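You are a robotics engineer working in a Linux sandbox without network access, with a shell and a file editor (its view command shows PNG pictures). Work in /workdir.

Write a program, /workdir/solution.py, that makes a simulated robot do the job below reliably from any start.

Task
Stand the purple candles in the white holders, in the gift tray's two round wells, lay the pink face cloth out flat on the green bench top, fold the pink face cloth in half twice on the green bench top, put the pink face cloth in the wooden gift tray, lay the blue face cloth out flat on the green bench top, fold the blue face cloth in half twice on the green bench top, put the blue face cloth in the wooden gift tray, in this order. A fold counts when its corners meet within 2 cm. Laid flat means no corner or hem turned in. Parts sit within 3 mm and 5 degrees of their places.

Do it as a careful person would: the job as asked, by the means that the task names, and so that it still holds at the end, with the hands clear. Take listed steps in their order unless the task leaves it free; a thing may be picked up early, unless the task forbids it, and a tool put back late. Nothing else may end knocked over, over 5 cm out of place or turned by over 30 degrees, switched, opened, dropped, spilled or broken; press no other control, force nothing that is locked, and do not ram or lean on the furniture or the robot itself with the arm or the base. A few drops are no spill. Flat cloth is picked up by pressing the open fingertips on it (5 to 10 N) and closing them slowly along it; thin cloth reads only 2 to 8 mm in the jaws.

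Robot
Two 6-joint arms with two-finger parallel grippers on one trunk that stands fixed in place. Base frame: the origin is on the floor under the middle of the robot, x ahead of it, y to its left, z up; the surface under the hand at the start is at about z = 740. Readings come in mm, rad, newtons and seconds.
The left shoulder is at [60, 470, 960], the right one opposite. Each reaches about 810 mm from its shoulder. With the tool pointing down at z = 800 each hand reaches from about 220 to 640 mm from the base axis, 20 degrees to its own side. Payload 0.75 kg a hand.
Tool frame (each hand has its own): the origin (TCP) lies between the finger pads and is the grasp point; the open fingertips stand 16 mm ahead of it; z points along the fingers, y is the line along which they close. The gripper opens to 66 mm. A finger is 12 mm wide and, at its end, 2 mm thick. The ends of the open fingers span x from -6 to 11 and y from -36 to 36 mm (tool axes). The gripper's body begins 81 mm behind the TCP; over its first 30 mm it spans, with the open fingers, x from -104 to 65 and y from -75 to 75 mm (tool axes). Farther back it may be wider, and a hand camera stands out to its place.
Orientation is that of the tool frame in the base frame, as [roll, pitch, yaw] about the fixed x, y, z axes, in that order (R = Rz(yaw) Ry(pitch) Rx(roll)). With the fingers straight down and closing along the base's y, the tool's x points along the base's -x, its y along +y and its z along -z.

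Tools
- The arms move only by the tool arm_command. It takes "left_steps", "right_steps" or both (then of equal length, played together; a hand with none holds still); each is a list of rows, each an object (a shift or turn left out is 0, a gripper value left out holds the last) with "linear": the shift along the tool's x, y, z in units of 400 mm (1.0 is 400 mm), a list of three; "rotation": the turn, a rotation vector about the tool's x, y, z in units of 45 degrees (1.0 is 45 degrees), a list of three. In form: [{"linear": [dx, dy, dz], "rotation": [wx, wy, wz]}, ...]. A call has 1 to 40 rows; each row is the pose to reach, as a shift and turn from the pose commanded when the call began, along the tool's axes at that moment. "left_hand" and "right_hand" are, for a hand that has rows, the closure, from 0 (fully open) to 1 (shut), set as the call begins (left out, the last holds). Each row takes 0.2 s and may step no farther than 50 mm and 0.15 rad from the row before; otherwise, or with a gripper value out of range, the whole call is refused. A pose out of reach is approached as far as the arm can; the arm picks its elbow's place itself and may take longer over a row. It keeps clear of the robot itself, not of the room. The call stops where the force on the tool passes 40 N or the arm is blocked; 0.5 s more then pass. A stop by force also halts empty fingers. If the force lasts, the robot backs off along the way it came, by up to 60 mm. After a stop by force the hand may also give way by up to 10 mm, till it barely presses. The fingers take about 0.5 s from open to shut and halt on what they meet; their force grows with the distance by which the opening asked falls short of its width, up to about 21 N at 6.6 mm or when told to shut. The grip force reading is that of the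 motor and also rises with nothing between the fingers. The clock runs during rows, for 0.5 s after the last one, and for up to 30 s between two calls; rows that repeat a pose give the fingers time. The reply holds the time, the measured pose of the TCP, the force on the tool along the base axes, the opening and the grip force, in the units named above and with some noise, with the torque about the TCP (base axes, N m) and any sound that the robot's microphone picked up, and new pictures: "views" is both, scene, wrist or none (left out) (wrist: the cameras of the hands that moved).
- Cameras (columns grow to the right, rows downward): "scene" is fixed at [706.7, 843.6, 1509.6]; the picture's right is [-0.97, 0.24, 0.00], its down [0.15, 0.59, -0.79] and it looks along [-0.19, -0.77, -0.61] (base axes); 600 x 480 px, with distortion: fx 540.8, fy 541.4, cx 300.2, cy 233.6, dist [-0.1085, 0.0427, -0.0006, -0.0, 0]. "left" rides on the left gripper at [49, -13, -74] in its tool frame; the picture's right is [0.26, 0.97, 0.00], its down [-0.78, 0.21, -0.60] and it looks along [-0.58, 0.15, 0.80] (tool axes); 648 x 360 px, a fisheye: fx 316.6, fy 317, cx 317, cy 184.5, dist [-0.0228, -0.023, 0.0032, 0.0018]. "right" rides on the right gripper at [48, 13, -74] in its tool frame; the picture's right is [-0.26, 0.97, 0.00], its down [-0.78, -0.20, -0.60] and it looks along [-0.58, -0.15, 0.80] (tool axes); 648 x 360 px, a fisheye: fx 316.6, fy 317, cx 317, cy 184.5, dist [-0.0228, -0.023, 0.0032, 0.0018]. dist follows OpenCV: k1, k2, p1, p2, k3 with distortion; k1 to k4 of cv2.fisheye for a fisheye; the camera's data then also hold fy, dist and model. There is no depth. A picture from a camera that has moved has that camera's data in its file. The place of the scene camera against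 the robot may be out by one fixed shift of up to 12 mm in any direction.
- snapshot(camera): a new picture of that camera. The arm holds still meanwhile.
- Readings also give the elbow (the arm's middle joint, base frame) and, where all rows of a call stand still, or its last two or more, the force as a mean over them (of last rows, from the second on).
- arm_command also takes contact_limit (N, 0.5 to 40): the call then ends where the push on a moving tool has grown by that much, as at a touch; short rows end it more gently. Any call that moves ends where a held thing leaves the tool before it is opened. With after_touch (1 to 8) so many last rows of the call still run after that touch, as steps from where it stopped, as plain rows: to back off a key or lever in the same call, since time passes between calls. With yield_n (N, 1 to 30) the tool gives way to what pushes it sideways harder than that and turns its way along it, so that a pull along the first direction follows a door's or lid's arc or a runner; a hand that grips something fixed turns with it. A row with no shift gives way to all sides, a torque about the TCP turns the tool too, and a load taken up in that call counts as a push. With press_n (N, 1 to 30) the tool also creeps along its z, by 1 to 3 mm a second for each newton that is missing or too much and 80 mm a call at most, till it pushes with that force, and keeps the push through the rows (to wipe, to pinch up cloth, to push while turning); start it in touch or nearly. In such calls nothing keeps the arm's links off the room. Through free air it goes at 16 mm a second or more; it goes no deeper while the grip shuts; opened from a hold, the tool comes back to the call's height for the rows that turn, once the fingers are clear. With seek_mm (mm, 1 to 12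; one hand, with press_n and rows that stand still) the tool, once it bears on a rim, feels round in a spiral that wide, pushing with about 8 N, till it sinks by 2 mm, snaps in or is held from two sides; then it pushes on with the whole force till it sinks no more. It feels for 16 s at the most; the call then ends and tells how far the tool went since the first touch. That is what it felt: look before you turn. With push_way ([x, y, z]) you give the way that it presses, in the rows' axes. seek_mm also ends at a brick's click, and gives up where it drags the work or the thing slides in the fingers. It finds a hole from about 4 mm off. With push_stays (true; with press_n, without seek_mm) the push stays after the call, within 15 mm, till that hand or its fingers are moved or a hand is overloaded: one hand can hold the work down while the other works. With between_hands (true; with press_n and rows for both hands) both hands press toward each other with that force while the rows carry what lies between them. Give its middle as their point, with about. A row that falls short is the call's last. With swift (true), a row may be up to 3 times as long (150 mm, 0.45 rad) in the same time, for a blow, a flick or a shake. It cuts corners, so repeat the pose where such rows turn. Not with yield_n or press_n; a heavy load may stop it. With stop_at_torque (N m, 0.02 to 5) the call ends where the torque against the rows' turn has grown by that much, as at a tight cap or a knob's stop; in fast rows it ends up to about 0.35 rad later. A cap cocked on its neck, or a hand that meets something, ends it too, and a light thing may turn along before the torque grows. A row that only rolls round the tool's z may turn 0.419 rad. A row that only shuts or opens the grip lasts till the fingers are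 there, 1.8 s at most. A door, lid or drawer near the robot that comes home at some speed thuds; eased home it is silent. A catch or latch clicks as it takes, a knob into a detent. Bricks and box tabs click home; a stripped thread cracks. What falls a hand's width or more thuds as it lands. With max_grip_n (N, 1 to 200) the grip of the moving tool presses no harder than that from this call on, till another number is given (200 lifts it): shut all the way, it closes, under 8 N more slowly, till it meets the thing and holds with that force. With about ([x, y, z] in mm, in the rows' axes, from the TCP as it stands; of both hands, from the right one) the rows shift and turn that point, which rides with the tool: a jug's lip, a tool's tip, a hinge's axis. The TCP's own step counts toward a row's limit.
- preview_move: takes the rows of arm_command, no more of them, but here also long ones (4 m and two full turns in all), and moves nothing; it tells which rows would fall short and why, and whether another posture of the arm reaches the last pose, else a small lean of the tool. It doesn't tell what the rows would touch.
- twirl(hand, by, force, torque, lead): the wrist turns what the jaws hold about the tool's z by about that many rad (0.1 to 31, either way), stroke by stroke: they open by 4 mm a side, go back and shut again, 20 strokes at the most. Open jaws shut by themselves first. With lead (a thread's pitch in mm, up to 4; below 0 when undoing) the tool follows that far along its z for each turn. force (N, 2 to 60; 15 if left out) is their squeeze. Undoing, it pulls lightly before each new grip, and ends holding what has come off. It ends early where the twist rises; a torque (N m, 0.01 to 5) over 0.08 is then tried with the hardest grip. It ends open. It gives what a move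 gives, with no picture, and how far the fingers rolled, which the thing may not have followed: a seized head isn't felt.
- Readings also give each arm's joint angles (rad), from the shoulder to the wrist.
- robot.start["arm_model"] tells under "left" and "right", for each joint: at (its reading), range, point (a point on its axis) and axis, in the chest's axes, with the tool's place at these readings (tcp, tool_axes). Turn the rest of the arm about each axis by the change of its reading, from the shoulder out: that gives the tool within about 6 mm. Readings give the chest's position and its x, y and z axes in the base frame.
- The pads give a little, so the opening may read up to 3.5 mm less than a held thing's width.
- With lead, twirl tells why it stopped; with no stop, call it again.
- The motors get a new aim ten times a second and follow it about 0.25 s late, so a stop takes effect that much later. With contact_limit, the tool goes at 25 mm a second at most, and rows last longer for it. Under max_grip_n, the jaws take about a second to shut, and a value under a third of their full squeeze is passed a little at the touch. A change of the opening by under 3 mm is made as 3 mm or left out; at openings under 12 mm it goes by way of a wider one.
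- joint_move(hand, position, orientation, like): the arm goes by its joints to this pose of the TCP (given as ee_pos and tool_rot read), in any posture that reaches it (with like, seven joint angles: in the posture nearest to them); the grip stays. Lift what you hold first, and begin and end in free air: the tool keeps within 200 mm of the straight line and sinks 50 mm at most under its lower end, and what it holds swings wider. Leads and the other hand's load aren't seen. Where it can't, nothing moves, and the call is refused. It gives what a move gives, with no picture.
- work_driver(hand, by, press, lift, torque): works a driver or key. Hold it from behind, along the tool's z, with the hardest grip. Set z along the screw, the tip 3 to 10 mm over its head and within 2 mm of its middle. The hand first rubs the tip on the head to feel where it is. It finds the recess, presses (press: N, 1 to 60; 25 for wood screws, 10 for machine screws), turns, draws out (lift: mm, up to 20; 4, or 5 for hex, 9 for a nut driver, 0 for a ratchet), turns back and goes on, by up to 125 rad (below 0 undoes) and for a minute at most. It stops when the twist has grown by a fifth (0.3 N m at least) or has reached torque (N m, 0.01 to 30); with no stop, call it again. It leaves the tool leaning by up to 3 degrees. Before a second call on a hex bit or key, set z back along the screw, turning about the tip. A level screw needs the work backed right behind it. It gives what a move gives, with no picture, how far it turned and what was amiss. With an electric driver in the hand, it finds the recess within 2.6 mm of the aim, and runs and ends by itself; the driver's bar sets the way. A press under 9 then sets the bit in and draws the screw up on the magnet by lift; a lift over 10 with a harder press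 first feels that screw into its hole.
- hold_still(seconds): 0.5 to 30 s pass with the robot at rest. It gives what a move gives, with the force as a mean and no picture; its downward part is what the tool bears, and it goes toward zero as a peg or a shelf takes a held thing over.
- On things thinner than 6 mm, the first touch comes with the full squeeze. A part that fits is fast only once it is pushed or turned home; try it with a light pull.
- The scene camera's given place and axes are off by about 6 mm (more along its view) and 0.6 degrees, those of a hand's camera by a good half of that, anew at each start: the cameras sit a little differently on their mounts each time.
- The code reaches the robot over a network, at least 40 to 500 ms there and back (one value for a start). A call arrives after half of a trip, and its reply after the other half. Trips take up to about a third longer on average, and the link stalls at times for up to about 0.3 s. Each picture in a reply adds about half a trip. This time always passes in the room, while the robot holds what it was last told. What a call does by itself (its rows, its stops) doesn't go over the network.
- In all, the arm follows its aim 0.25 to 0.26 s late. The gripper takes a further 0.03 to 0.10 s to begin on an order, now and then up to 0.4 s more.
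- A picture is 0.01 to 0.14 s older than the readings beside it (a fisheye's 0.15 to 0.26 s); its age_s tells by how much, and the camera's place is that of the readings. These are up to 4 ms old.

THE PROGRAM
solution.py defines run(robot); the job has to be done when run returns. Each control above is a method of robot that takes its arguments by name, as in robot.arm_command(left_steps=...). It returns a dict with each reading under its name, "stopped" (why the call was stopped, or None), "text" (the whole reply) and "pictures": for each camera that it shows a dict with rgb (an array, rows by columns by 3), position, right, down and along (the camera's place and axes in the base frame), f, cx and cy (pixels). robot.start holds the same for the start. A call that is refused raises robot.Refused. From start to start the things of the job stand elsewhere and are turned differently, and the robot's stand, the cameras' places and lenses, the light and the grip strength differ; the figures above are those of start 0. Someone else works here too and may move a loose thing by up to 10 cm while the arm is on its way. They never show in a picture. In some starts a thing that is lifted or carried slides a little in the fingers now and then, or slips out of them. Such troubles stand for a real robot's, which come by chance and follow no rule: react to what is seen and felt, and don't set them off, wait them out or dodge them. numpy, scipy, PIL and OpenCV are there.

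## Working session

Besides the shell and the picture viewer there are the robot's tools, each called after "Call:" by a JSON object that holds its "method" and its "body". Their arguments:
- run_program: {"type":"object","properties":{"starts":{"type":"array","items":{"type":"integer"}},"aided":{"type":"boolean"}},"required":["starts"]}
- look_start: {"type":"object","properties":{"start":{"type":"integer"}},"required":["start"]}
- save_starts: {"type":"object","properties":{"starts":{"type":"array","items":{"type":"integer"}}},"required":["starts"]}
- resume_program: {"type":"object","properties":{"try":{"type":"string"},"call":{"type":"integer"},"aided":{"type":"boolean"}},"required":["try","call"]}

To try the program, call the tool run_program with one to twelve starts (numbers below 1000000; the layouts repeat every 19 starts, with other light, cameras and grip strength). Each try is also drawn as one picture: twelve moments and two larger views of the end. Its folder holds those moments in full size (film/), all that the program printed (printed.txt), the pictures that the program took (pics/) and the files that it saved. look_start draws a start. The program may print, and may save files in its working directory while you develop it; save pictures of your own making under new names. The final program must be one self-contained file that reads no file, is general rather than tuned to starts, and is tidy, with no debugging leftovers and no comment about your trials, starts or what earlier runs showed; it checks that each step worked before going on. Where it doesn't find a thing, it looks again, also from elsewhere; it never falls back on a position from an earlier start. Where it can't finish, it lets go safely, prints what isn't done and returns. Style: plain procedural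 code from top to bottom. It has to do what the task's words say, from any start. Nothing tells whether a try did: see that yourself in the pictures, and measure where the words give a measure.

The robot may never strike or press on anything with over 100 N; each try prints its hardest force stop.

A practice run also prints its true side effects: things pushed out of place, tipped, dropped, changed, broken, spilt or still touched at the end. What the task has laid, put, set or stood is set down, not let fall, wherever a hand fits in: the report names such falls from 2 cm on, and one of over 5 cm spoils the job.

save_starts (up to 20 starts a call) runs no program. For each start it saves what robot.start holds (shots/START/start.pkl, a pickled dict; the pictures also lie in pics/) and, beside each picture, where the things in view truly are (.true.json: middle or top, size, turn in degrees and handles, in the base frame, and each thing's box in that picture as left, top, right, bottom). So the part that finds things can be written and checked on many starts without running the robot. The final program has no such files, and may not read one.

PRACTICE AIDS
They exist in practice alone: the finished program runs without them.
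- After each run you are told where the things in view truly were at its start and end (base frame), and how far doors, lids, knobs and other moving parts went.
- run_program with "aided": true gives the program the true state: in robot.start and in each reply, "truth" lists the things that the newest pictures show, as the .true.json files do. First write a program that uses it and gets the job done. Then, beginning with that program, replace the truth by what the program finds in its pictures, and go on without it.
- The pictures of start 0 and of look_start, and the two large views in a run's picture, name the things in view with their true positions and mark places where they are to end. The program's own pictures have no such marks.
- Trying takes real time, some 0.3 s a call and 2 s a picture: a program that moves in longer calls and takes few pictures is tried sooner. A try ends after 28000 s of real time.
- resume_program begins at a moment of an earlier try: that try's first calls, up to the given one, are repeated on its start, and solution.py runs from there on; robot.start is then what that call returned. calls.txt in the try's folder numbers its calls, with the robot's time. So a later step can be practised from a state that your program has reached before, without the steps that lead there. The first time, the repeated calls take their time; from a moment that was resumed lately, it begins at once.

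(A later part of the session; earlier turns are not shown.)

```bash
cd /workdir; cat src/p5_cloth.py
```

```text
# ---------------------------------------------------------------- taking hold of cloth

def hull_of(pose):
    return pose[:3] + HULL @ tool_axes(pose).T


def can_take(hand, pose):
    """Whether the hand reaches a pose, clear of its stand, the tray, the candles and what stands beside the bench."""
    points = hull_of(pose)
    local = to_tray(points)
    least = np.select([points[:, 0] < STAND_FRONT + 6.0, length(local[:, None, :2] - WELLS).min(axis=1) < 50.0,
                       np.all(np.abs(local[:, :2]) < TRAY_HALF + 12.0, axis=1),
                       np.abs(points[:, 1] - world['bench'][:, 1].mean()) > np.ptp(world['bench'][:, 1]) / 2 + 45.0],
                      [135.0, 88.0, TRAY_HEIGHT + 8.0, 80.0], 15.0)
    return np.all(local[:, 2] > least) and abs(pose[3] - arm_bearing(hand, pose)) < 2.6 and in_reach(hand, pose)


def clears_arm(pose, other, other_pose):
    """Whether a hand in this pose keeps away from the other arm."""
    arm = rig[other]['shoulder'] + np.linspace(0.0, 0.85, 12)[:, None] * wrist_offset(other, other_pose[:3], tool_axes(other_pose))
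    return length(hull_of(pose)[:, None, :2] - arm[:, :2]).min() > 110.0


def holding(hands):
    return all(0.4 < rig[hand]['width'] < 22.0 for hand in hands)


def carry(stations, **options):
    """Take cloth through stations, each a pose by hand; None if it slipped or the hands were held up."""
    reply = move({hand: [station[hand] for station in stations] for hand in stations[0]}, **options)
    arrived = all(length(rig[hand]['pose'][:3] - pose[:3]) < 45.0 for hand, pose in stations[-1].items())
    if not (arrived and holding(stations[0])): dbg('CARRY FAILED', arrived, [rig[h]['width'] for h in stations[0]])
    return reply if arrived and holding(stations[0]) else None


def pressing(hands, force):
    way = np.mean([rig[hand]['sent_axes'].T @ -UP for hand in hands], axis=0)
    return {'press_n': force, 'push_way': way.tolist()}


def correct_height(hand, error):
    rig[hand]['shift'] = rig[hand]['shift'] - UP * np.clip(error, -5.0, 5.0)
    update_pose(hand)


def let_go_of_cloth(hands, opening=40.0):
    stay(hands, 2, grip=opening)
    move({hand: [raised(hand, 60.0)] for hand in hands})


def look_at_holds(name, holds, poses, look):
    """Bring the hands, turned as in poses, over their holds and correct these; gives the hands that don't see theirs."""
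    back, past, search = look
    paths = {}
    for hand, pose in poses.items():
        view = backed(shifted(pose, at_height(holds[hand]['place'] + past * heading(pose[3]), 0.0) - tip_of(pose)), back)
        paths[hand] = [raised(hand, 130.0), shifted(view, UP * 25.0), view] if look == FAR_LOOK else [view]
    reply = move(paths, speed=200.0 if look == FAR_LOOK else 140.0, grip=30.0, rest=2, views='wrist')
    return [hand for hand in holds if not sight_hold(picture(hand, reply), name, holds[hand], search)]


def pinch_ways(hand, hold, swings, wanted_lean):
    """The cost, the lean and the pose of each way in which a hand can pinch a hold across its first side."""
    (along, inward), ways = hold['sides'][0], []
    tip = at_height(hold['place'] + hold['inset'] * along + (3.0 if V['pinch'] == 'A' else 8.0) * inward, 0.0)
    for swing, lean in itertools.product(swings, np.arange(-0.6, 0.86, 0.06)):
        pose = rolled_pose(hand, tip, bearing(along) + swing, lean, (0.0 if V['pinch'] == 'A' else 0.08) * inward)
        if in_reach(hand, backed(pose, 100.0)) and can_take(hand, shifted(pose, UP * -4.0)):
            ways.append((abs(np.sin(swing)) + abs(lean - wanted_lean), lean, pose))
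    return ways


def hand_extent(lean):
    """How far a hand stands out from its fingertips in the direction in which it faces."""
    return max(104.0 * np.cos(lean) - 100.0 * np.sin(lean), 50.0 - 216.0 * np.sin(lean))


def pinch_poses(holds):
    """The best poses for one hand or for both to pinch their holds, or None."""
    if len(holds) == 1:
        (hand, hold), = holds.items()
        ways = [way for choice in (hold, other_side(hold))
                for way in pinch_ways(hand, choice, (0.0, 0.5, -0.5, np.pi, np.pi + 0.5, np.pi - 0.5), 0.0)]
        return {hand: min(ways, key=lambda way: way[0])[2]} if ways else None
    spacing = length(holds['left']['place'] - holds['right']['place']) - sum(hold['inset'] for hold in holds.values())
    ways = itertools.product(*(pinch_ways(hand, holds[hand], (0.0, 0.25, -0.25, 0.5, -0.5), 0.24) for hand in HANDS))
    for left, right in sorted(ways, key=lambda pair: pair[0][0] + pair[1][0]):
        if (hand_extent(left[1]) + hand_extent(right[1]) + 20.0 < spacing
                and clears_arm(left[2], 'right', right[2]) and clears_arm(right[2], 'left', left[2])):
            return {'left': left[2], 'right': right[2]}
    return None


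def touch_down(poses, opening, force):
    """Press the open fingertips on the bench or the cloth; gives the height of each hand's lower fingertip."""
    hands = list(poses)
    move({hand: [raised(hand, 32.0)] + [shifted(pose, UP * height) for height in (28.0, 11.0, 0.0)]
          for hand, pose in poses.items()}, speed=[120.0, 140.0, 100.0, 40.0], grip=opening)
    stay(hands, 6, **pressing(hands, force))
    return {hand: tip_of(rig[hand]['pose'])[2] - abs(rig[hand]['axes'][2, 1]) * opening / 2 - TABLE for hand in hands}


def pinch(poses):
    """Pinch up cloth; gives the hands that come away empty."""
    hands, heights = list(poses), touch_down(poses, 30.0 if V['pinch'] == 'A' else 40.0, 6.5)
    stay(hands, 4, grip=0.0, **pressing(hands, 6.5))
    for hand in hands: dbg('pinched', hand, poses[hand], 'z %.1f' % heights[hand], tip_of(rig[hand]['pose']) - tip_of(poses[hand]), V['pinch'], 'W', rig[hand]['width'])
    empty = [hand for hand in hands if not holding([hand])]
    for hand in hands:
        if 0.4 < rig[hand]['width'] < THIN:
            correct_height(hand, 0.6 * (heights[hand] - 2.0))
    if empty:
        let_go_of_cloth(hands)
    return empty


def take_holds(name, holds, doubts):
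    """Close in on holds by the hands' cameras and pinch them; False, with the places noted as doubtful, if that fails."""
    places, poses = {hand: hold['place'] for hand, hold in holds.items()}, pinch_poses(holds)
    for look in (FAR_LOOK, NEAR_LOOK):
        unseen = look_at_holds(name, holds, poses, look)
        poses = pinch_poses(holds)
        if unseen or poses is None:
            dbg('NOT SIGHTED' if poses else 'NO POSES')
            doubts += [(places[hand], 0.3 if unseen or len(holds) == 1 else 0.55) for hand in unseen or holds]
            return False
    empty = pinch(poses)
    doubts += [(places[hand], 0.6) for hand in empty]
    return not empty


def straddling(hand, pin, outward, gap, drop, yaw, lean):
    """The pose with one fingertip at pin and the other one farther out by gap and lower by drop."""
    return rolled_pose(hand, pin + np.r_[gap * outward, -drop] / 2, yaw, lean, -np.arctan2(drop, gap) * outward)


def scoop(hand, name, corner, lean, depth, thickness, kind):
    """Grip all layers of a folded cloth's side edge by a near corner; False if the hand comes away empty.

    The upper finger pins the layers at a depth from the edge while the lower one slides under them.
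    """
    inward, forward = corner['sides'][0]
    view = {hand: rolled_pose(hand, at_height(corner['place'], 0.0), bearing(forward), lean, 0.45 * inward)}
    if any(look_at_holds(name, {hand: corner}, view, look) for look in (FAR_LOOK, NEAR_LOOK)):
        return False
    edge = edge_hold(corner['place'] + corner['inset'] * forward, (forward, inward))

    def jaws(gap):
        pin = at_height(edge['place'] + depth * inward, thickness)
        return straddling(hand, pin, -inward, gap, thickness, bearing(forward), lean), np.hypot(gap, thickness)

    if look_at_holds(name, {hand: edge}, {hand: jaws(depth)[0]}, NEAR_LOOK):
        return False
    pose, opening = jaws(1.25 * depth)
    lowest = touch_down({hand: pose}, opening, 5.5)[hand]
    correct_height(hand, lowest)
    for share in (0.88, 0.6, 0.4) if kind == 'A' else ():
        pose, opening = jaws(share * depth)
        go(hand, pose, speed=25.0, grip=opening, rest=1, **pressing([hand], 5.5))
    stay([hand], 4, grip=0.0, **pressing([hand], 5.5))
    dbg('scooped', hand, 'z %.1f depth %.1f' % (lowest, (tip_of(rig[hand]['pose'])[:2] - edge['place']) @ inward), 'W', rig[hand]['width'], 'lean %.2f' % lean)
    return holding([hand])


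def unhand(ways, steps, lean):
    """Let go of an edge: the inner finger pins the cloth while the outer one leaves it, the given way."""
    hands = list(ways)
    stay(hands, 5, **pressing(hands, 3.5))
    pins = {hand: tip_of(rig[hand]['pose']) - np.r_[(rig[hand]['width'] / 2 + 1.0) * ways[hand], -steps[0][1] / 3] for hand in hands}
    yaws = {hand: min((bearing(ways[hand]) + side * np.pi / 2 for side in (1, -1)),
                      key=lambda yaw: abs(wrap(yaw - rig[hand]['pose'][3]))) for hand in hands}
    dbg('pins', list(pins.values()))
    for gap, drop in steps:
        move({hand: [straddling(hand, pins[hand], ways[hand], gap, drop, yaws[hand], lean)] for hand in hands},
             speed=30.0, grip=np.hypot(gap, drop), rest=1, **pressing(hands, 3.5))
    move({hand: [raised(hand, 40.0), raised(hand, 75.0)] for hand in hands}, speed=[60.0, 150.0])


# ---------------------------------------------------------------- laying a cloth out flat

def work_line():
    """The y of a flat cloth's middle: beside the tray, far enough from it for the cameras to see its edge."""
    gap = 46.0 if world['eye'][1] < world['tray'][1] else 36.0
    return max(world['tray'][1] + TRAY_HALF[1] + gap + CLOTH / 2, -40.0)


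def drag_out(hand):
    """Let the cloth hang from one hand and draw it out along the bench; gives the doubt about the place let go."""
    start, thin = max(world['tray'][1] + TRAY_HALF[1] + 55.0, -45.0), rig[hand]['width'] < THIN
    end = min(start + 355.0, world['bench'][1, 1] - 40.0) if hand == 'left' else start + 150.0
    pose = rig[hand]['pose']
    lifted = [raised(hand, 190.0 if pose[1] > start - 100.0 else 340.0), reaching(hand, at_height([385.0, start + 60.0], 375.0), 0.0)]
    drawn = [reaching(hand, at_height([385.0, y], height), 0.0)
             for y, height in ((start, 360.0), ((start + end) / 2, 185.0), (end, 10.0))]
    if carry([{hand: pose} for pose in lifted], speed=200.0):
        carry([{hand: pose} for pose in drawn], speed=170.0)
    let_go_of_cloth([hand], 50.0)
    return [(rig[hand]['pose'][:2], 0.65 if thin else 0.45)]


def facing_pair(middle, height, spacing):
    """Poses of both hands that hold a hem across the robot's front."""
    lean = next(lean for lean in np.arange(0.25 if height > 100.0 else 0.15, 1.5, 0.05) if 2 * hand_extent(lean) + 20.0 < spacing)
    return {hand: reaching(hand, at_height(middle + [0.0, SIDE[hand] * spacing / 2], height),
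                           -SIDE[hand] * np.pi / 2, np.array([0.0, -SIDE[hand] * lean])) for hand in HANDS}


def lay_down(holds):
    """Let the cloth hang between both hands and lay it down toward the robot; gives the doubts about the places let go."""
    full, corners = CLOTH - 35.0, [SIDE[hand] for hand in HANDS if holds[hand]['inset'] > 0.0]
    gap, near = length(tip_of(rig['left']['pose']) - tip_of(rig['right']['pose'])), 296.0 if V['pinch'] == 'A' else 304.0
    trust = {hand: 0.6 if rig[hand]['width'] < THIN else 0.35 for hand in HANDS}
    spacing = min(full, gap + (15.0 if len(corners) == 2 else 3.0))
    across = work_line() + sum(corners) * (full - spacing) / 2
    across = next((y for y in across + np.arange(0.0, 150.0, 10.0)
                   if can_take('right', facing_pair(np.array([near, y]), 6.0, spacing)['right'])), across + 150.0)
    top = 280.0 if len(corners) == 2 else 340.0
    start, hung = {hand: raised(hand, 50.0) for hand in HANDS}, facing_pair(np.array([470.0, across]), top, spacing)
    stations = [start]
    for share in (0.25, 0.5, 0.75):
        poses = {hand: start[hand] + share * (hung[hand] - start[hand]) for hand in HANDS}
        line = tip_of(poses['left']) - tip_of(poses['right'])
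        stations.append({hand: shifted(poses[hand], SIDE[hand] * unit(line) * (gap - length(line)) / 2) for hand in HANDS})
    way = [facing_pair(np.array([x, across]), height, spacing)
           for x, height in ((610.0, top), (470.0, 160.0), (near + 37.0, 40.0), (near, 6.0))]
    if not (carry(stations + [hung], speed=170.0) and carry(way[:1], rest=1) and carry(way[1:], speed=150.0)):
        return free_hands()
    let_go_of_cloth(HANDS)
    return [(rig[hand]['pose'][:2], trust[hand]) for hand in HANDS]


def free_hands():
    """After a move that went wrong: lay down what still hangs from a hand, and open both."""
    high = [hand for hand in HANDS if holding([hand]) and tip_of(rig[hand]['pose'])[2] > TABLE + 45.0]
    shut = [hand for hand in HANDS if rig[hand]['width'] < 22.0 and hand not in high[:1]]
    if shut:
        let_go_of_cloth(shut)
    if not high:
        return []
    park([hand for hand in HANDS if hand != high[0]])
    return drag_out(high[0])


def hem_holds(outline, corners):
    """Pairs of holds along a stretch of the outline that begins at a corner, each with its merit."""
    pairs = []
    for first, second in itertools.permutations(corners, 2):
        line = second['place'] - first['place']
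        facing = min(first['sides'][0][0] @ unit(line), -second['sides'][1][0] @ unit(line))
        if 0.75 * CLOTH < length(line) < CLOTH + 18.0 and facing > 0.8:
            pairs.append((1.5 * first['merit'] * second['merit'] * facing, first, other_side(second)))
    for corner, way in itertools.product(corners, (1, -1)):
        run = straight_run(outline, corner['index'], way)
        span = min(length(run[-1] - corner['place']) - 18.0, CLOTH - 20.0)
        if span > 135.0:
            index = np.abs(length(run - corner['place']) - span).argmin()
            point = edge_hold(run[index], side_of(run[index - 20] - run[index], -way))
            pairs.append((0.9 * corner['merit'] * span / CLOTH, corner if way == 1 else other_side(corner), point))
    return pairs


def spread_out(name, outline, both_hands, doubts):
    """One move toward a flat cloth: lay it down by a hem if both hands can take one, else draw it out by a corner."""
    corners = outline_corners(outline)
    for corner in corners:
        corner['merit'] *= np.prod([trust for place, trust in doubts if length(corner['place'] - place) < 38.0])
        corner['merit'] *= 1.0 if on_bench(corner['place'], -20.0) else 0.3
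    options = [(merit, dict(zip(HANDS, holds))) for merit, *pair in hem_holds(outline, corners) if both_hands
               for holds in (pair, pair[::-1]) if merit > 0.33
               and unit(holds[0]['place'] - holds[1]['place'])[1] > -0.35]
    options.sort(key=lambda option: -option[0] - 0.01 * unit(option[1]['left']['place'] - option[1]['right']['place'])[1])
    toward_camera = unit(world['eye'][:2] - outline.mean(axis=0))
    corners.sort(key=lambda corner: -corner['merit'] * (1.0 + 0.3 * unit(corner['place'] - outline.mean(axis=0)) @ toward_camera))
    options += [(corner['merit'], {hand: corner}) for hand in HANDS for corner in corners]
    for merit, holds in options:
        if pinch_poses(holds):
            dbg('PLAN', '%.2f' % merit, {h: (x['place'], x['inset']) for h, x in holds.items()})
            if take_holds(name, holds, doubts):
                doubts[:] = lay_down(holds) if len(holds) == 2 else drag_out(*holds)
            return len(holds)
    raise GiveUp('the %s face cloth is out of reach' % name)


def make_room(name, pic):
    """Draw a cloth that waits its turn out of the place where the other one is spread; False if there is no need."""
    outline = cloth_outline(pic, name)
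    if outline is None:
        return False
    inside = np.minimum(575.0 - outline[:, 0], work_line() + CLOTH / 2 + 30.0 - outline[:, 1])
    index = inside.argmax()
    holds = {'left': edge_hold(outline[index], side_of(outline[(index + 6) % len(outline)] - outline[index - 6], 1))}
    if inside[index] < 0.0 or not pinch_poses(holds):
        return False
    dbg('MAKE ROOM', outline[index], inside[index])
    if take_holds(name, holds, []):
        goal = np.array([640.0, world['bench'][1, 1] - 90.0])
        carry([{'left': pose} for pose in (raised('left', 120.0), *(reaching('left', at_height(goal, height), 0.0) for height in (120.0, 35.0)))])
        let_go_of_cloth(['left'])
    return True


# ---------------------------------------------------------------- folding and packing

def far_corners(shape):
    return {hand: corner_of(shape, 1, SIDE[hand], 17.0) for hand in HANDS}


def fold_once(name, shape):
    """Bring the far corners onto the near ones with both hands; False if that went wrong.

    Drawing the cloth taut first tells how much of it went into the fingers. The upper half is laid a little to the
    right, as the second fold takes up more of the lower half.
    """
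    holds, (forward, left) = far_corners(shape), shape['axes']
    if not take_holds(name, holds, []):
        return False
    tell(name, 'pinched')
    goals = {hand: corner_of(shape, -1, SIDE[hand], hold['inset']) for hand, hold in holds.items()}
    taut = {hand: reaching(hand, at_height(tip_of(rig[hand]['pose'])[:2] + 18.0 * forward, 9.0), rig[hand]['pose'][3],
                           rig[hand]['pose'][4:]) for hand in HANDS}
    if carry([taut], speed=60.0) is None:
        return False
    starts = {hand: rig[hand]['pose'] for hand in HANDS}
    tell(name, 'taut'); dbg('taut tips', [tip_of(p) for p in starts.values()], 'insets', [round(g['inset']) for g in goals.values()])
    for hand, goal in goals.items():
        goal['place'] += holds[hand]['place'] - far_corners(shape)[hand]['place'] + 38.0 * forward

    def station(share, height, twist=0.0, aside=0.0):
        poses = {}
        for hand, goal in goals.items():
            start, tip, along = starts[hand], tip_of(starts[hand])[:2], goal['sides'][0][0]
            gathered = np.clip(CLOTH - (tip - goal['place']) @ forward, 8.0, 42.0)
            end = goal['place'] + goal['inset'] * along + gathered * forward - aside * left
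            yaw = start[3] + min(1.0, 2 * share) * wrap(bearing(along) - start[3])
            poses[hand] = reaching(hand, at_height(tip * (1 - share) + end * share, height), yaw - SIDE[hand] * twist,
                                   start[4:] * (1 - share) + 0.1 * heading(yaw) * share)
        return poses

    arc = [(0.06, 38.0), (0.25, 82.0), (0.5, 98.0, 0.1), (0.7, 86.0, 0.25), (0.83, 62.0, 0.35)]
    reply = carry([station(*step) for step in arc], speed=120.0, rest=2, views='wrist')
    if reply is None:
        return False
    for hand, goal in goals.items():
        sight_hold(picture(hand, reply), name, goal, 26, 0.2)
    tell(name, 'arc'); dbg('goals', [g['place'] for g in goals.values()], 'gathered', [round(CLOTH - (tip_of(starts[h])[:2] - g['place']) @ forward) for h, g in goals.items()])
    low = {'A': 13.0, 'B': 24.0, 'C': 11.0}[V['f1']]
    if carry([station(0.96, low + 15.0, 0.0, 6.0), station(1.0, low, 0.0, 6.0)], speed=60.0, rest=1, views='wrist') is None:
        return False
    tell(name, 'down'); dbg('fold 1 at', [tip_of(rig[h]['pose']) for h in HANDS], [tip_of(rig[h]['pose']) - tip_of(station(1.0, low, 0.0, 6.0)[h]) for h in HANDS])
    if V['f1'] == 'A':
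        let_go_of_cloth(HANDS, 30.0)
    elif V['f1'] == 'B':
        stay(HANDS, 2, grip=55.0)
        move({h: [station(1.06, 40.0, 0.0, 6.0)[h], station(1.08, 70.0, 0.0, 6.0)[h]] for h in HANDS}, speed=100.0)
    else:
        unhand({hand: -forward for hand in HANDS}, [(16.0, 0.0), (32.0, 0.0), (50.0, 0.0)], 0.1)
    return True


def fold_again(name, shape):
    """Draw the strip to the left and turn its left half over like a page; False if that went wrong."""
    hand, lean, held = 'left', 0.15, corner_of(shape, -1, 1, V['inset2'])
    if not scoop(hand, name, held, lean, 36.0, 6.5, V['s2']):
        return False
    tip, span, inset = tip_of(rig[hand]['pose'])[:2], CLOTH - 33.0, held['inset']

    def page(place, height, roll, axis, twist=0.0):
        yaw = bearing(axis) - np.pi / 2 - twist
        return {hand: rolled_pose(hand, at_height(place, height), yaw, lean - 0.5 * twist, roll * axis)}

    nearest = next(y for y in np.arange(0.0, 400.0, 5.0)
                   if in_reach(hand, page([tip[0], y], 25.0, 0.7 if V['f2'] == 'A' else 0.5, np.array([0.0, 1.0]))[hand]))
    start, axis = np.array([tip[0], max(nearest + span - 15.0, tip[1] + 25.0)]), heading(np.pi / 2 - 0.07)
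    reply = carry([{hand: shifted(rig[hand]['pose'], UP * 14.0)}, page(start, 20.0, -0.45, axis)], speed=120.0, rest=1, views='scene')
    if reply is None:
        return False
    start, forward = tip_of(rig[hand]['pose'])[:2], turned(axis, -np.pi / 2)
    corner = {'place': start - span * axis - inset * forward, 'sides': [(forward, axis), (axis, forward)], 'inset': inset}
    seen = sight_hold(picture('scene', reply), name, corner, 35, 0.2)
    tell(name, 'dragged')
    dbg('tail', corner['place'], seen, 'W', rig[hand]['width'], 'tip', tip_of(rig[hand]['pose']))

    def station(share, height, roll, twist=0.0):
        line = start - corner['place']
        axis = turned(unit(line), np.arcsin(inset / length(line)))
        end = corner['place'] + inset * turned(axis, -np.pi / 2) + 25.0 * axis
        return page(start + share * (end - start), height, roll, axis, twist)

    arc = [(0.06, 42.0, -0.3), (0.25, 78.0, -0.1), (0.5, 92.0, 0.2, 0.1), (0.66, 84.0, 0.35, 0.2), (0.8, 66.0, 0.4, 0.3)]
    reply = carry([station(*step) for step in arc], speed=120.0, rest=2, views='wrist')
    if reply is None:
        return False
    seen = sight_hold(picture(hand, reply), name, corner, 22, 0.2)
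    way = {'A': [(0.94, 39.0, 0.7), (1.0, 25.0, 0.7)], 'B': [(0.94, 46.0, 0.45), (1.0, 36.0, 0.45)], 'C': [(0.94, 38.0, 0.5), (1.0, 19.0, 0.5)]}[V['f2']]
    if carry([station(*step) for step in way], speed=60.0, rest=1) is None:
        return False
    dbg('fold 2 at', tip_of(rig[hand]['pose']), tip_of(rig[hand]['pose']) - tip_of(station(*way[1])[hand]), 'W', rig[hand]['width'], 'edge', corner['place'], seen)
    if V['f2'] == 'A':
        stay([hand], 2, grip=26.0)
        go(hand, station(1.12, 45.0, 0.6)[hand], station(1.17, 85.0, 0.4)[hand], speed=80.0)
    elif V['f2'] == 'B':
        stay([hand], 2, grip=58.0)
        go(hand, station(1.08, 60.0, 0.4)[hand], station(1.1, 90.0, 0.3)[hand], speed=80.0)
    else:
        unhand({hand: -axis}, [(20.0, 7.0), (35.0, 5.0), (54.0, 2.0)], lean)
    return True


def put_in_tray(name, shape):
    """Carry the folded cloth by its open edge and lay it in the tray; False if it didn't get there."""
    hand, yaw, corner = 'right', world['tray'][2], corner_of(shape, -1, -1, V['inset3'])
    way = [(40.0, 165.0, 0.7), (35.0, 115.0, 0.65), (0.0, 75.0, 0.6), (-20.0, 45.0, 0.6), (-28.0, 22.0, 0.6)]
    if V['t'] == 'B':
        way[3:] = [(-12.0, 58.0, 0.55), (-22.0, 44.0, 0.5)]
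    if V['t'] == 'C':
        way[3:] = [(-18.0, 45.0, 0.65), (-24.0, 16.0, 0.7)]

    def station(across, height, roll, lean):
        tip = from_tray([SPOTS[name] - shape['sides'][0] / 2 + corner['inset'], across, height])
        return rolled_pose(hand, tip, yaw, lean, roll * heading(yaw + np.pi / 2))

    def reaches(lean):
        grasp = rolled_pose(hand, at_height(corner['place'] + [corner['inset'], 25.0], 5.0), 0.0, lean, np.array([0.0, 0.4]))
        return all(in_reach(hand, pose) for pose in [grasp] + [station(*step, lean) for step in way])

    lean = next(filter(reaches, np.arange(0.0, 0.7, 0.05)), 0.7)
    if not scoop(hand, name, corner, lean, 38.0, 17.0, V['s3']):
        return False
    pose = rig[hand]['pose']
    dbg('can take', [bool(can_take(hand, station(*step, lean))) for step in way])
    if not carry([{hand: shifted(pose, UP * 35.0)}, {hand: shifted(pose, [0.0, -10.0, 150.0])}, {hand: station(*way[0], lean)}],
                 speed=[100.0, 120.0, 120.0], rest=2):
        return False
    dbg('over tray W', rig[hand]['width']); tell(name, 'over')
    if not carry([{hand: station(*step, lean)} for step in way[1:]], speed=80.0, rest=1, views='wrist'):
        return False
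    if V['t'] == 'A':
        stay([hand], 2, grip=34.0)
        go(hand, station(-50.0, 48.0, 0.55, lean), station(-66.0, 100.0, 0.4, lean), speed=80.0)
    elif V['t'] == 'B':
        stay([hand], 2, grip=60.0)
        go(hand, station(-36.0, 70.0, 0.4, lean), station(-45.0, 105.0, 0.3, lean), speed=80.0)
    else:
        unhand({hand: -heading(yaw + np.pi / 2)}, [(22.0, 14.0), (34.0, 12.0), (48.0, 8.0)], lean)
    return True


def take_out(name, shape):
    """Pinch the uppermost corner of a cloth in the tray and draw the cloth out on the bench again."""
    kind = int(RNG[0].integers(3))
    tip = at_height(corner_of(shape, -1, -1, 0.0)['place'] + np.array([(30.0, 42.0), (20.0, 30.0), (60.0, 60.0)][kind]) @ shape['axes'], 18.0)
    touch_down({'right': reaching('right', tip, world['tray'][2] + (np.pi / 2 if kind == 1 else 0.0))}, 62.0, 7.0)
    stay(['right'], 7, grip=0.0, max_grip_n=7.0, **pressing(['right'], 7.0))
    stay(['right'], 2, grip=0.0, max_grip_n=200.0)
    dbg('take out', kind, 'W', rig['right']['width'])
    return drag_out('right') if holding(['right']) else free_hands()


def has_shape(shape, folds):
    """Whether the outline is that of a cloth that lies flat (0 folds) or is neatly folded once or twice."""
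    wanted = np.array([[CLOTH, CLOTH], [CLOTH / 2 + 3.0, CLOTH + 4.0], [CLOTH / 2 + 6.0, CLOTH / 2 + 5.0]])[folds]
    return np.abs(shape['sides'] - wanted).max() < 16.0 and shape['misfit'] < (17.0, 19.0, 24.0)[folds]
```

```bash
cd /workdir; cat dev/x2.py dev/wrap.py; ls dev; cat dev/fs.py
```

```text
V = dict(pinch='A', f1='A', f2='A', t='A', inset2=48.0, inset3=55.0)
RNG = [None]


def pick_variants():
    r = RNG[0]
    V.update(pinch=str(r.choice(list('AB'))), f1=str(r.choice(list('ABC'))), f2=str(r.choice(list('AB'))), t=str(r.choice(list('AB'))), s2=str(r.choice(list('AB'))), s3=str(r.choice(list('AB'))),
             inset2=float(r.choice([36.0, 56.0])), inset3=float(r.choice([48.0, 90.0])))


def check_views(name, shape, folds, hand=None):
    f, l = shape['axes']; h = 18.0 if folds == 3 else 0.0
    if folds == 1:
        paths = {}
        for k in HANDS:
            yaw = bearing(-SIDE[k] * l)
            paths[k] = [raised(k, 110.0), reaching(k, at_height(shape['middle'] + SIDE[k] * l * (shape['sides'][1] / 2 + 6.0), 90.0), yaw, 0.05 * heading(yaw))]
        move(paths, grip=OPEN, rest=2, views='wrist'); tell(name, 'check1')
        return
    for tag, d, back, height, lean in [('y', f, shape['sides'][0] / 2 - 10.0, 100.0, 0.0), ('d', unit(f + l), 88.0, 55.0, 0.2), ('x', l, shape['sides'][1] / 2 - 10.0, 100.0, 0.0)]:
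        tip = at_height(shape['middle'] - d * back, height + h)
        go(hand, raised(hand, 75.0), reaching(hand, tip, bearing(d), lean * d), grip=OPEN, rest=2, views='wrist'); tell(name, 'check%d%s' % (folds, tag))


def pack_cloth(name, rounds, until):
    for _ in range(4):
        try:
            return pack_cloth_(name, rounds, until)
        except Exception:
            dbg('EXC', _tb.format_exc())


def pack_cloth_(name, rounds, until):
    folds, doubts, stale, widest, rooms, checked = 0, [], 0, 0.0, 0, 0
    while _CLK[0] < until:
        doubts += free_hands()
        pic = picture('scene', park(views='scene'))
        tell(name, 'folds %d' % folds)
        if name == 'pink' and folds == 0 and rooms < 3 and make_room('blue', pic):
            rooms += 1
            continue
        outline = cloth_outline(pic, name)
        if outline is None:
            continue
        if np.all(np.abs(to_tray(at_height(outline.mean(axis=0), 0.0))[:2]) < TRAY_HALF):
            shape = rectangle(cloth_outline(pic, name, 18.0), heading(world['tray'][2]))
            dbg('in tray', shape['sides'], 'misfit %.0f' % shape['misfit'], to_tray(at_height(shape['middle'], 0.0))[:2] - [SPOTS[name], 0.0])
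            if folds == 3:
                check_views(name, shape, 3, 'right')
                rounds -= 1
                if rounds == 0 or _CLK[0] > until - 200:
                    return
            doubts, folds = take_out(name, shape), 0
            continue
        shape = rectangle(outline)
        dbg('SHAPE', folds, shape['sides'], 'misfit %.0f area %.2f' % (shape['misfit'], area(outline) / CLOTH ** 2), shape['middle'])
        if folds == 3 or not has_shape(shape, folds):
            folds = 0
        if folds in (1, 2) and checked != folds:
            checked = folds
            check_views(name, shape, folds, 'right')
            if folds == 1:
                park(['right'])
        if folds == 2:
            find_tray(pic)
            folds += put_in_tray(name, shape)
        elif folds == 1:
            folds += fold_again(name, shape)
        elif has_shape(shape, 0) and shape['axes'][0, 0] > 0.96 and pinch_poses(far_corners(shape)):
            pick_variants(); dbg('VARIANTS', V)
            if pinch_poses(far_corners(shape)):
                folds += fold_once(name, shape)
            stale, widest, doubts, checked = 0, 0.0, [], 0
        else:
            V['pinch'] = str(RNG[0].choice(list('AB')))
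            stale = 0 if area(outline) > 1.03 * widest else stale + 1
            widest = max(widest, area(outline))
            if spread_out(name, outline, stale < 2, doubts) == 1:
                stale, widest = 0, 0.0


def run(robot):
    set_up(robot)
    RNG[0] = np.random.default_rng(int(abs(rig['left']['read_at'][0] * 1000 + rig['right']['read_at'][1] * 77)))
    survey()
    stand_candles()
    dbg('CANDLES DONE')
    try:
        pack_cloth('pink', 3, 1050.0)
        dbg('PACKED pink')
        pack_cloth('blue', 4, 1600.0)
        dbg('PACKED blue')
    except GiveUp as problem:
        dbg('GAVE UP', problem)
    free_hands()
    park()


# ======== development only ========
import json as _json, time as _time, traceback as _tb, pickle as _pk
_N = [0]; _T0 = [0]; TRUTH = {}; _CLK = [0]
np.set_printoptions(precision=1, suppress=True, linewidth=200)


def dbg(*a):
    txt = ' '.join(('%.2f' % x) if isinstance(x, float) else str(x) for x in a)
    with open('dbg.txt', 'a') as f:
        f.write('[%d %.0fs] %s\n' % (_N[0] - 1, _CLK[0], txt))


def dump(name, **k):
    with open('d%03d_%s.pkl' % (_N[0] - 1, name), 'wb') as f:
        _pk.dump(k, f)


def _plain(v):
    if isinstance(v, dict): return {k: _plain(x) for k, x in v.items() if k not in ('robot', 'model_')}
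    if isinstance(v, (list, tuple)): return [_plain(x) for x in v]
    return v.tolist() if hasattr(v, 'tolist') else v


def _log(name, kw, r):
    e = {k: v for k, v in r.items() if k not in ('pictures', 'text', 'arm_model')}
    e['call'] = name; e['real'] = _time.time() - _T0[0]
    e['kw'] = {k: (len(v) if k.endswith('steps') else v) for k, v in kw.items()}
    e['last'] = {k: v[-1] for k, v in kw.items() if k.endswith('steps')}
    e['pics'] = {c: {k: v for k, v in p.items() if k != 'rgb'} for c, p in (r.get('pictures') or {}).items()}
    if e['pics']:
        e['rig'] = rig; e['world'] = {k: v for k, v in world.items() if k != 'heaps'}
    for c, p in (r.get('pictures') or {}).items():
        cv2.imwrite('n%03d_%s.png' % (_N[0], c), np.ascontiguousarray(p['rgb'][:, :, ::-1]))
    for t in r.get('truth') or []:
        if 'cloth' in t['name']: TRUTH[t['name'].split()[0]] = t
    with open('log.jsonl', 'a') as f:
        f.write(_json.dumps(_plain(e)) + '\n')
    _N[0] += 1; _CLK[0] = r.get('clock', _CLK[0])
    if r.get('stopped'): dbg('STOPPED', r['stopped'][:110])
    for k in r:
        if 'out of reach' in k: dbg('SHORT', k[:6], r[k])
    if 'sound' in r.get('text', ''): dbg('SOUND', [l for l in r['text'].split('\n') if 'sound' in l])


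class _Proxy:
    def __init__(self, robot):
        self._r = robot; self.start = robot.start; self.Refused = robot.Refused
        _T0[0] = _time.time(); _log('start', {}, robot.start)

    def __getattr__(self, name):
        def call(**kw):
            r = getattr(self._r, name)(**kw)
            _log(name, kw, r)
            return r
        return call


def _arr(v):
    if isinstance(v, dict): return {k: (x if k == 'model' else _arr(x)) for k, x in v.items()}
    if isinstance(v, list):
        try: return np.array(v, float) if v and v[0] is not None and not isinstance(v[0], str) else v
        except Exception: return v
    return v


def resume(robot):
    rig.clear(); world.clear()
    rig.update(_arr(STATE['rig'])); world.update(_arr(STATE['world'])); rig['robot'] = robot
    for h in HANDS:
        rig[h]['model'] = STATE['model'][h]; rig[h]['lead'] = np.zeros(7)
    take_readings(robot.hold_still(seconds=0.5))
    for h in HANDS: rig[h]['sent_axes'] = rig[h]['read_axes']


def tell(name='pink', tag=''):
    if name not in TRUTH: return
    t = TRUTH[name]; c = np.array(t['own_corners'])
    dbg('TRUTH', tag, name, ' '.join('%d,%d,%d' % (p[0], p[1], p[2] - 740) for p in c), 'sides', length((c - np.roll(c, -1, 0))[:, :2]).round().astype(int).tolist(),
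        'spread %d' % length(c[:, None, :2] - c[:, :2]).max(), 'open', t.get('lies_open'), 'top %d' % (t.get('top_z', 740) - 740))
    return c


_run = run


def run(robot):
    try:
        _run(_Proxy(robot))
    except Exception:
        dbg(_tb.format_exc()); print(_tb.format_exc()[-700:])
    print('real %.0f s' % (_time.time() - _T0[0]))
c0.py
c1.py
crop.py
d.sh
e1.py
e2.py
e3.py
e4.py
f2.py
fit_tray.py
fit_views.py
fs.py
fs2.py
fs3.py
geo.py
lg.py
lib0.py
mock.py
off.py
p5_midlift.bak
pv.py
sc.py
show.py
sm.py
states.pkl
t1.py
t10.py
t11.py
t12.py
t13.py
t14.py
t15.py
t16.py
t17.py
t18.py
t19.py
t2.py
t20.py
t21.py
t22.py
t3.py
t4.py
t5.py
t6.py
t7.py
t8.py
t9.py
views.pkl
wrap.py
x.py
x2.py
x3.py
x_mid.py
"""fs.py RUNPREFIX: fold errors. Corners named by the flat state: nl nr (near, bottom layer) fl fr (far)"""
import sys, glob, re, numpy as np
def rd(x):
    return np.array([[int(v) for v in p.split(',')] for p in re.findall(r'-?\d+,-?\d+,-?\d+',x)],float)
f=lambda v:'%3d,%3d'%(v[0],v[1])
for run in sorted(glob.glob(f'/workdir/runs/{sys.argv[1]}*'),key=lambda r:(r.split('/')[-1][:3],int(r.split('start')[1].split('_')[0]))):
    line=''; 
    for l in open(run+'/dbg.txt'):
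        m=re.match(r'\[(\d+) (\d+)s\] (.*)',l)
        if not m: continue
        n,t,x=m.groups()
        if x.startswith('TRUTH folds 0'):
            if line: print(line); line=''
            c=rd(x); o=np.argsort(c[:,0]); near,far=o[:2],o[2:]
            nr,nl=near[np.argsort(c[near,1])]; fr,fl=far[np.argsort(c[far,1])]; c0=c
            ax=(c[fl]+c[fr]-c[nl]-c[nr])[:2]; ax/=np.hypot(*ax); A=np.array([ax,[-ax[1],ax[0]]]); n0=n
        elif x.startswith('goals'): g=x.split('gathered')[1].strip()
        elif x.startswith('taut tips'): ins=x.split('insets')[1].strip()
        elif x.startswith('TRUTH down'): cd=rd(x)
        elif x.startswith('TRUTH folds 1'):
            c=rd(x); line='%s %3s g%-8s i%-8s F1 L %s R %s'%(run.split('start')[1].rjust(2),n0,g.replace(' ',''),ins.replace(' ',''),f(A@(c[fl]-c[nl])[:2]),f(A@(c[fr]-c[nr])[:2]))
        elif x.startswith('fold 2 at'): line+=' g'+x.split()[-1]
        elif x.startswith('TRUTH folds 2') or x.startswith('TRUTH folds 3'):
            c=rd(x); line+=' | %s '%('F2' if 'folds 2' in x else 'T')+' '.join(f((c[k]-c[nr])[:2]) for k in (fr,fl,nl))
    if line: print(line)
```

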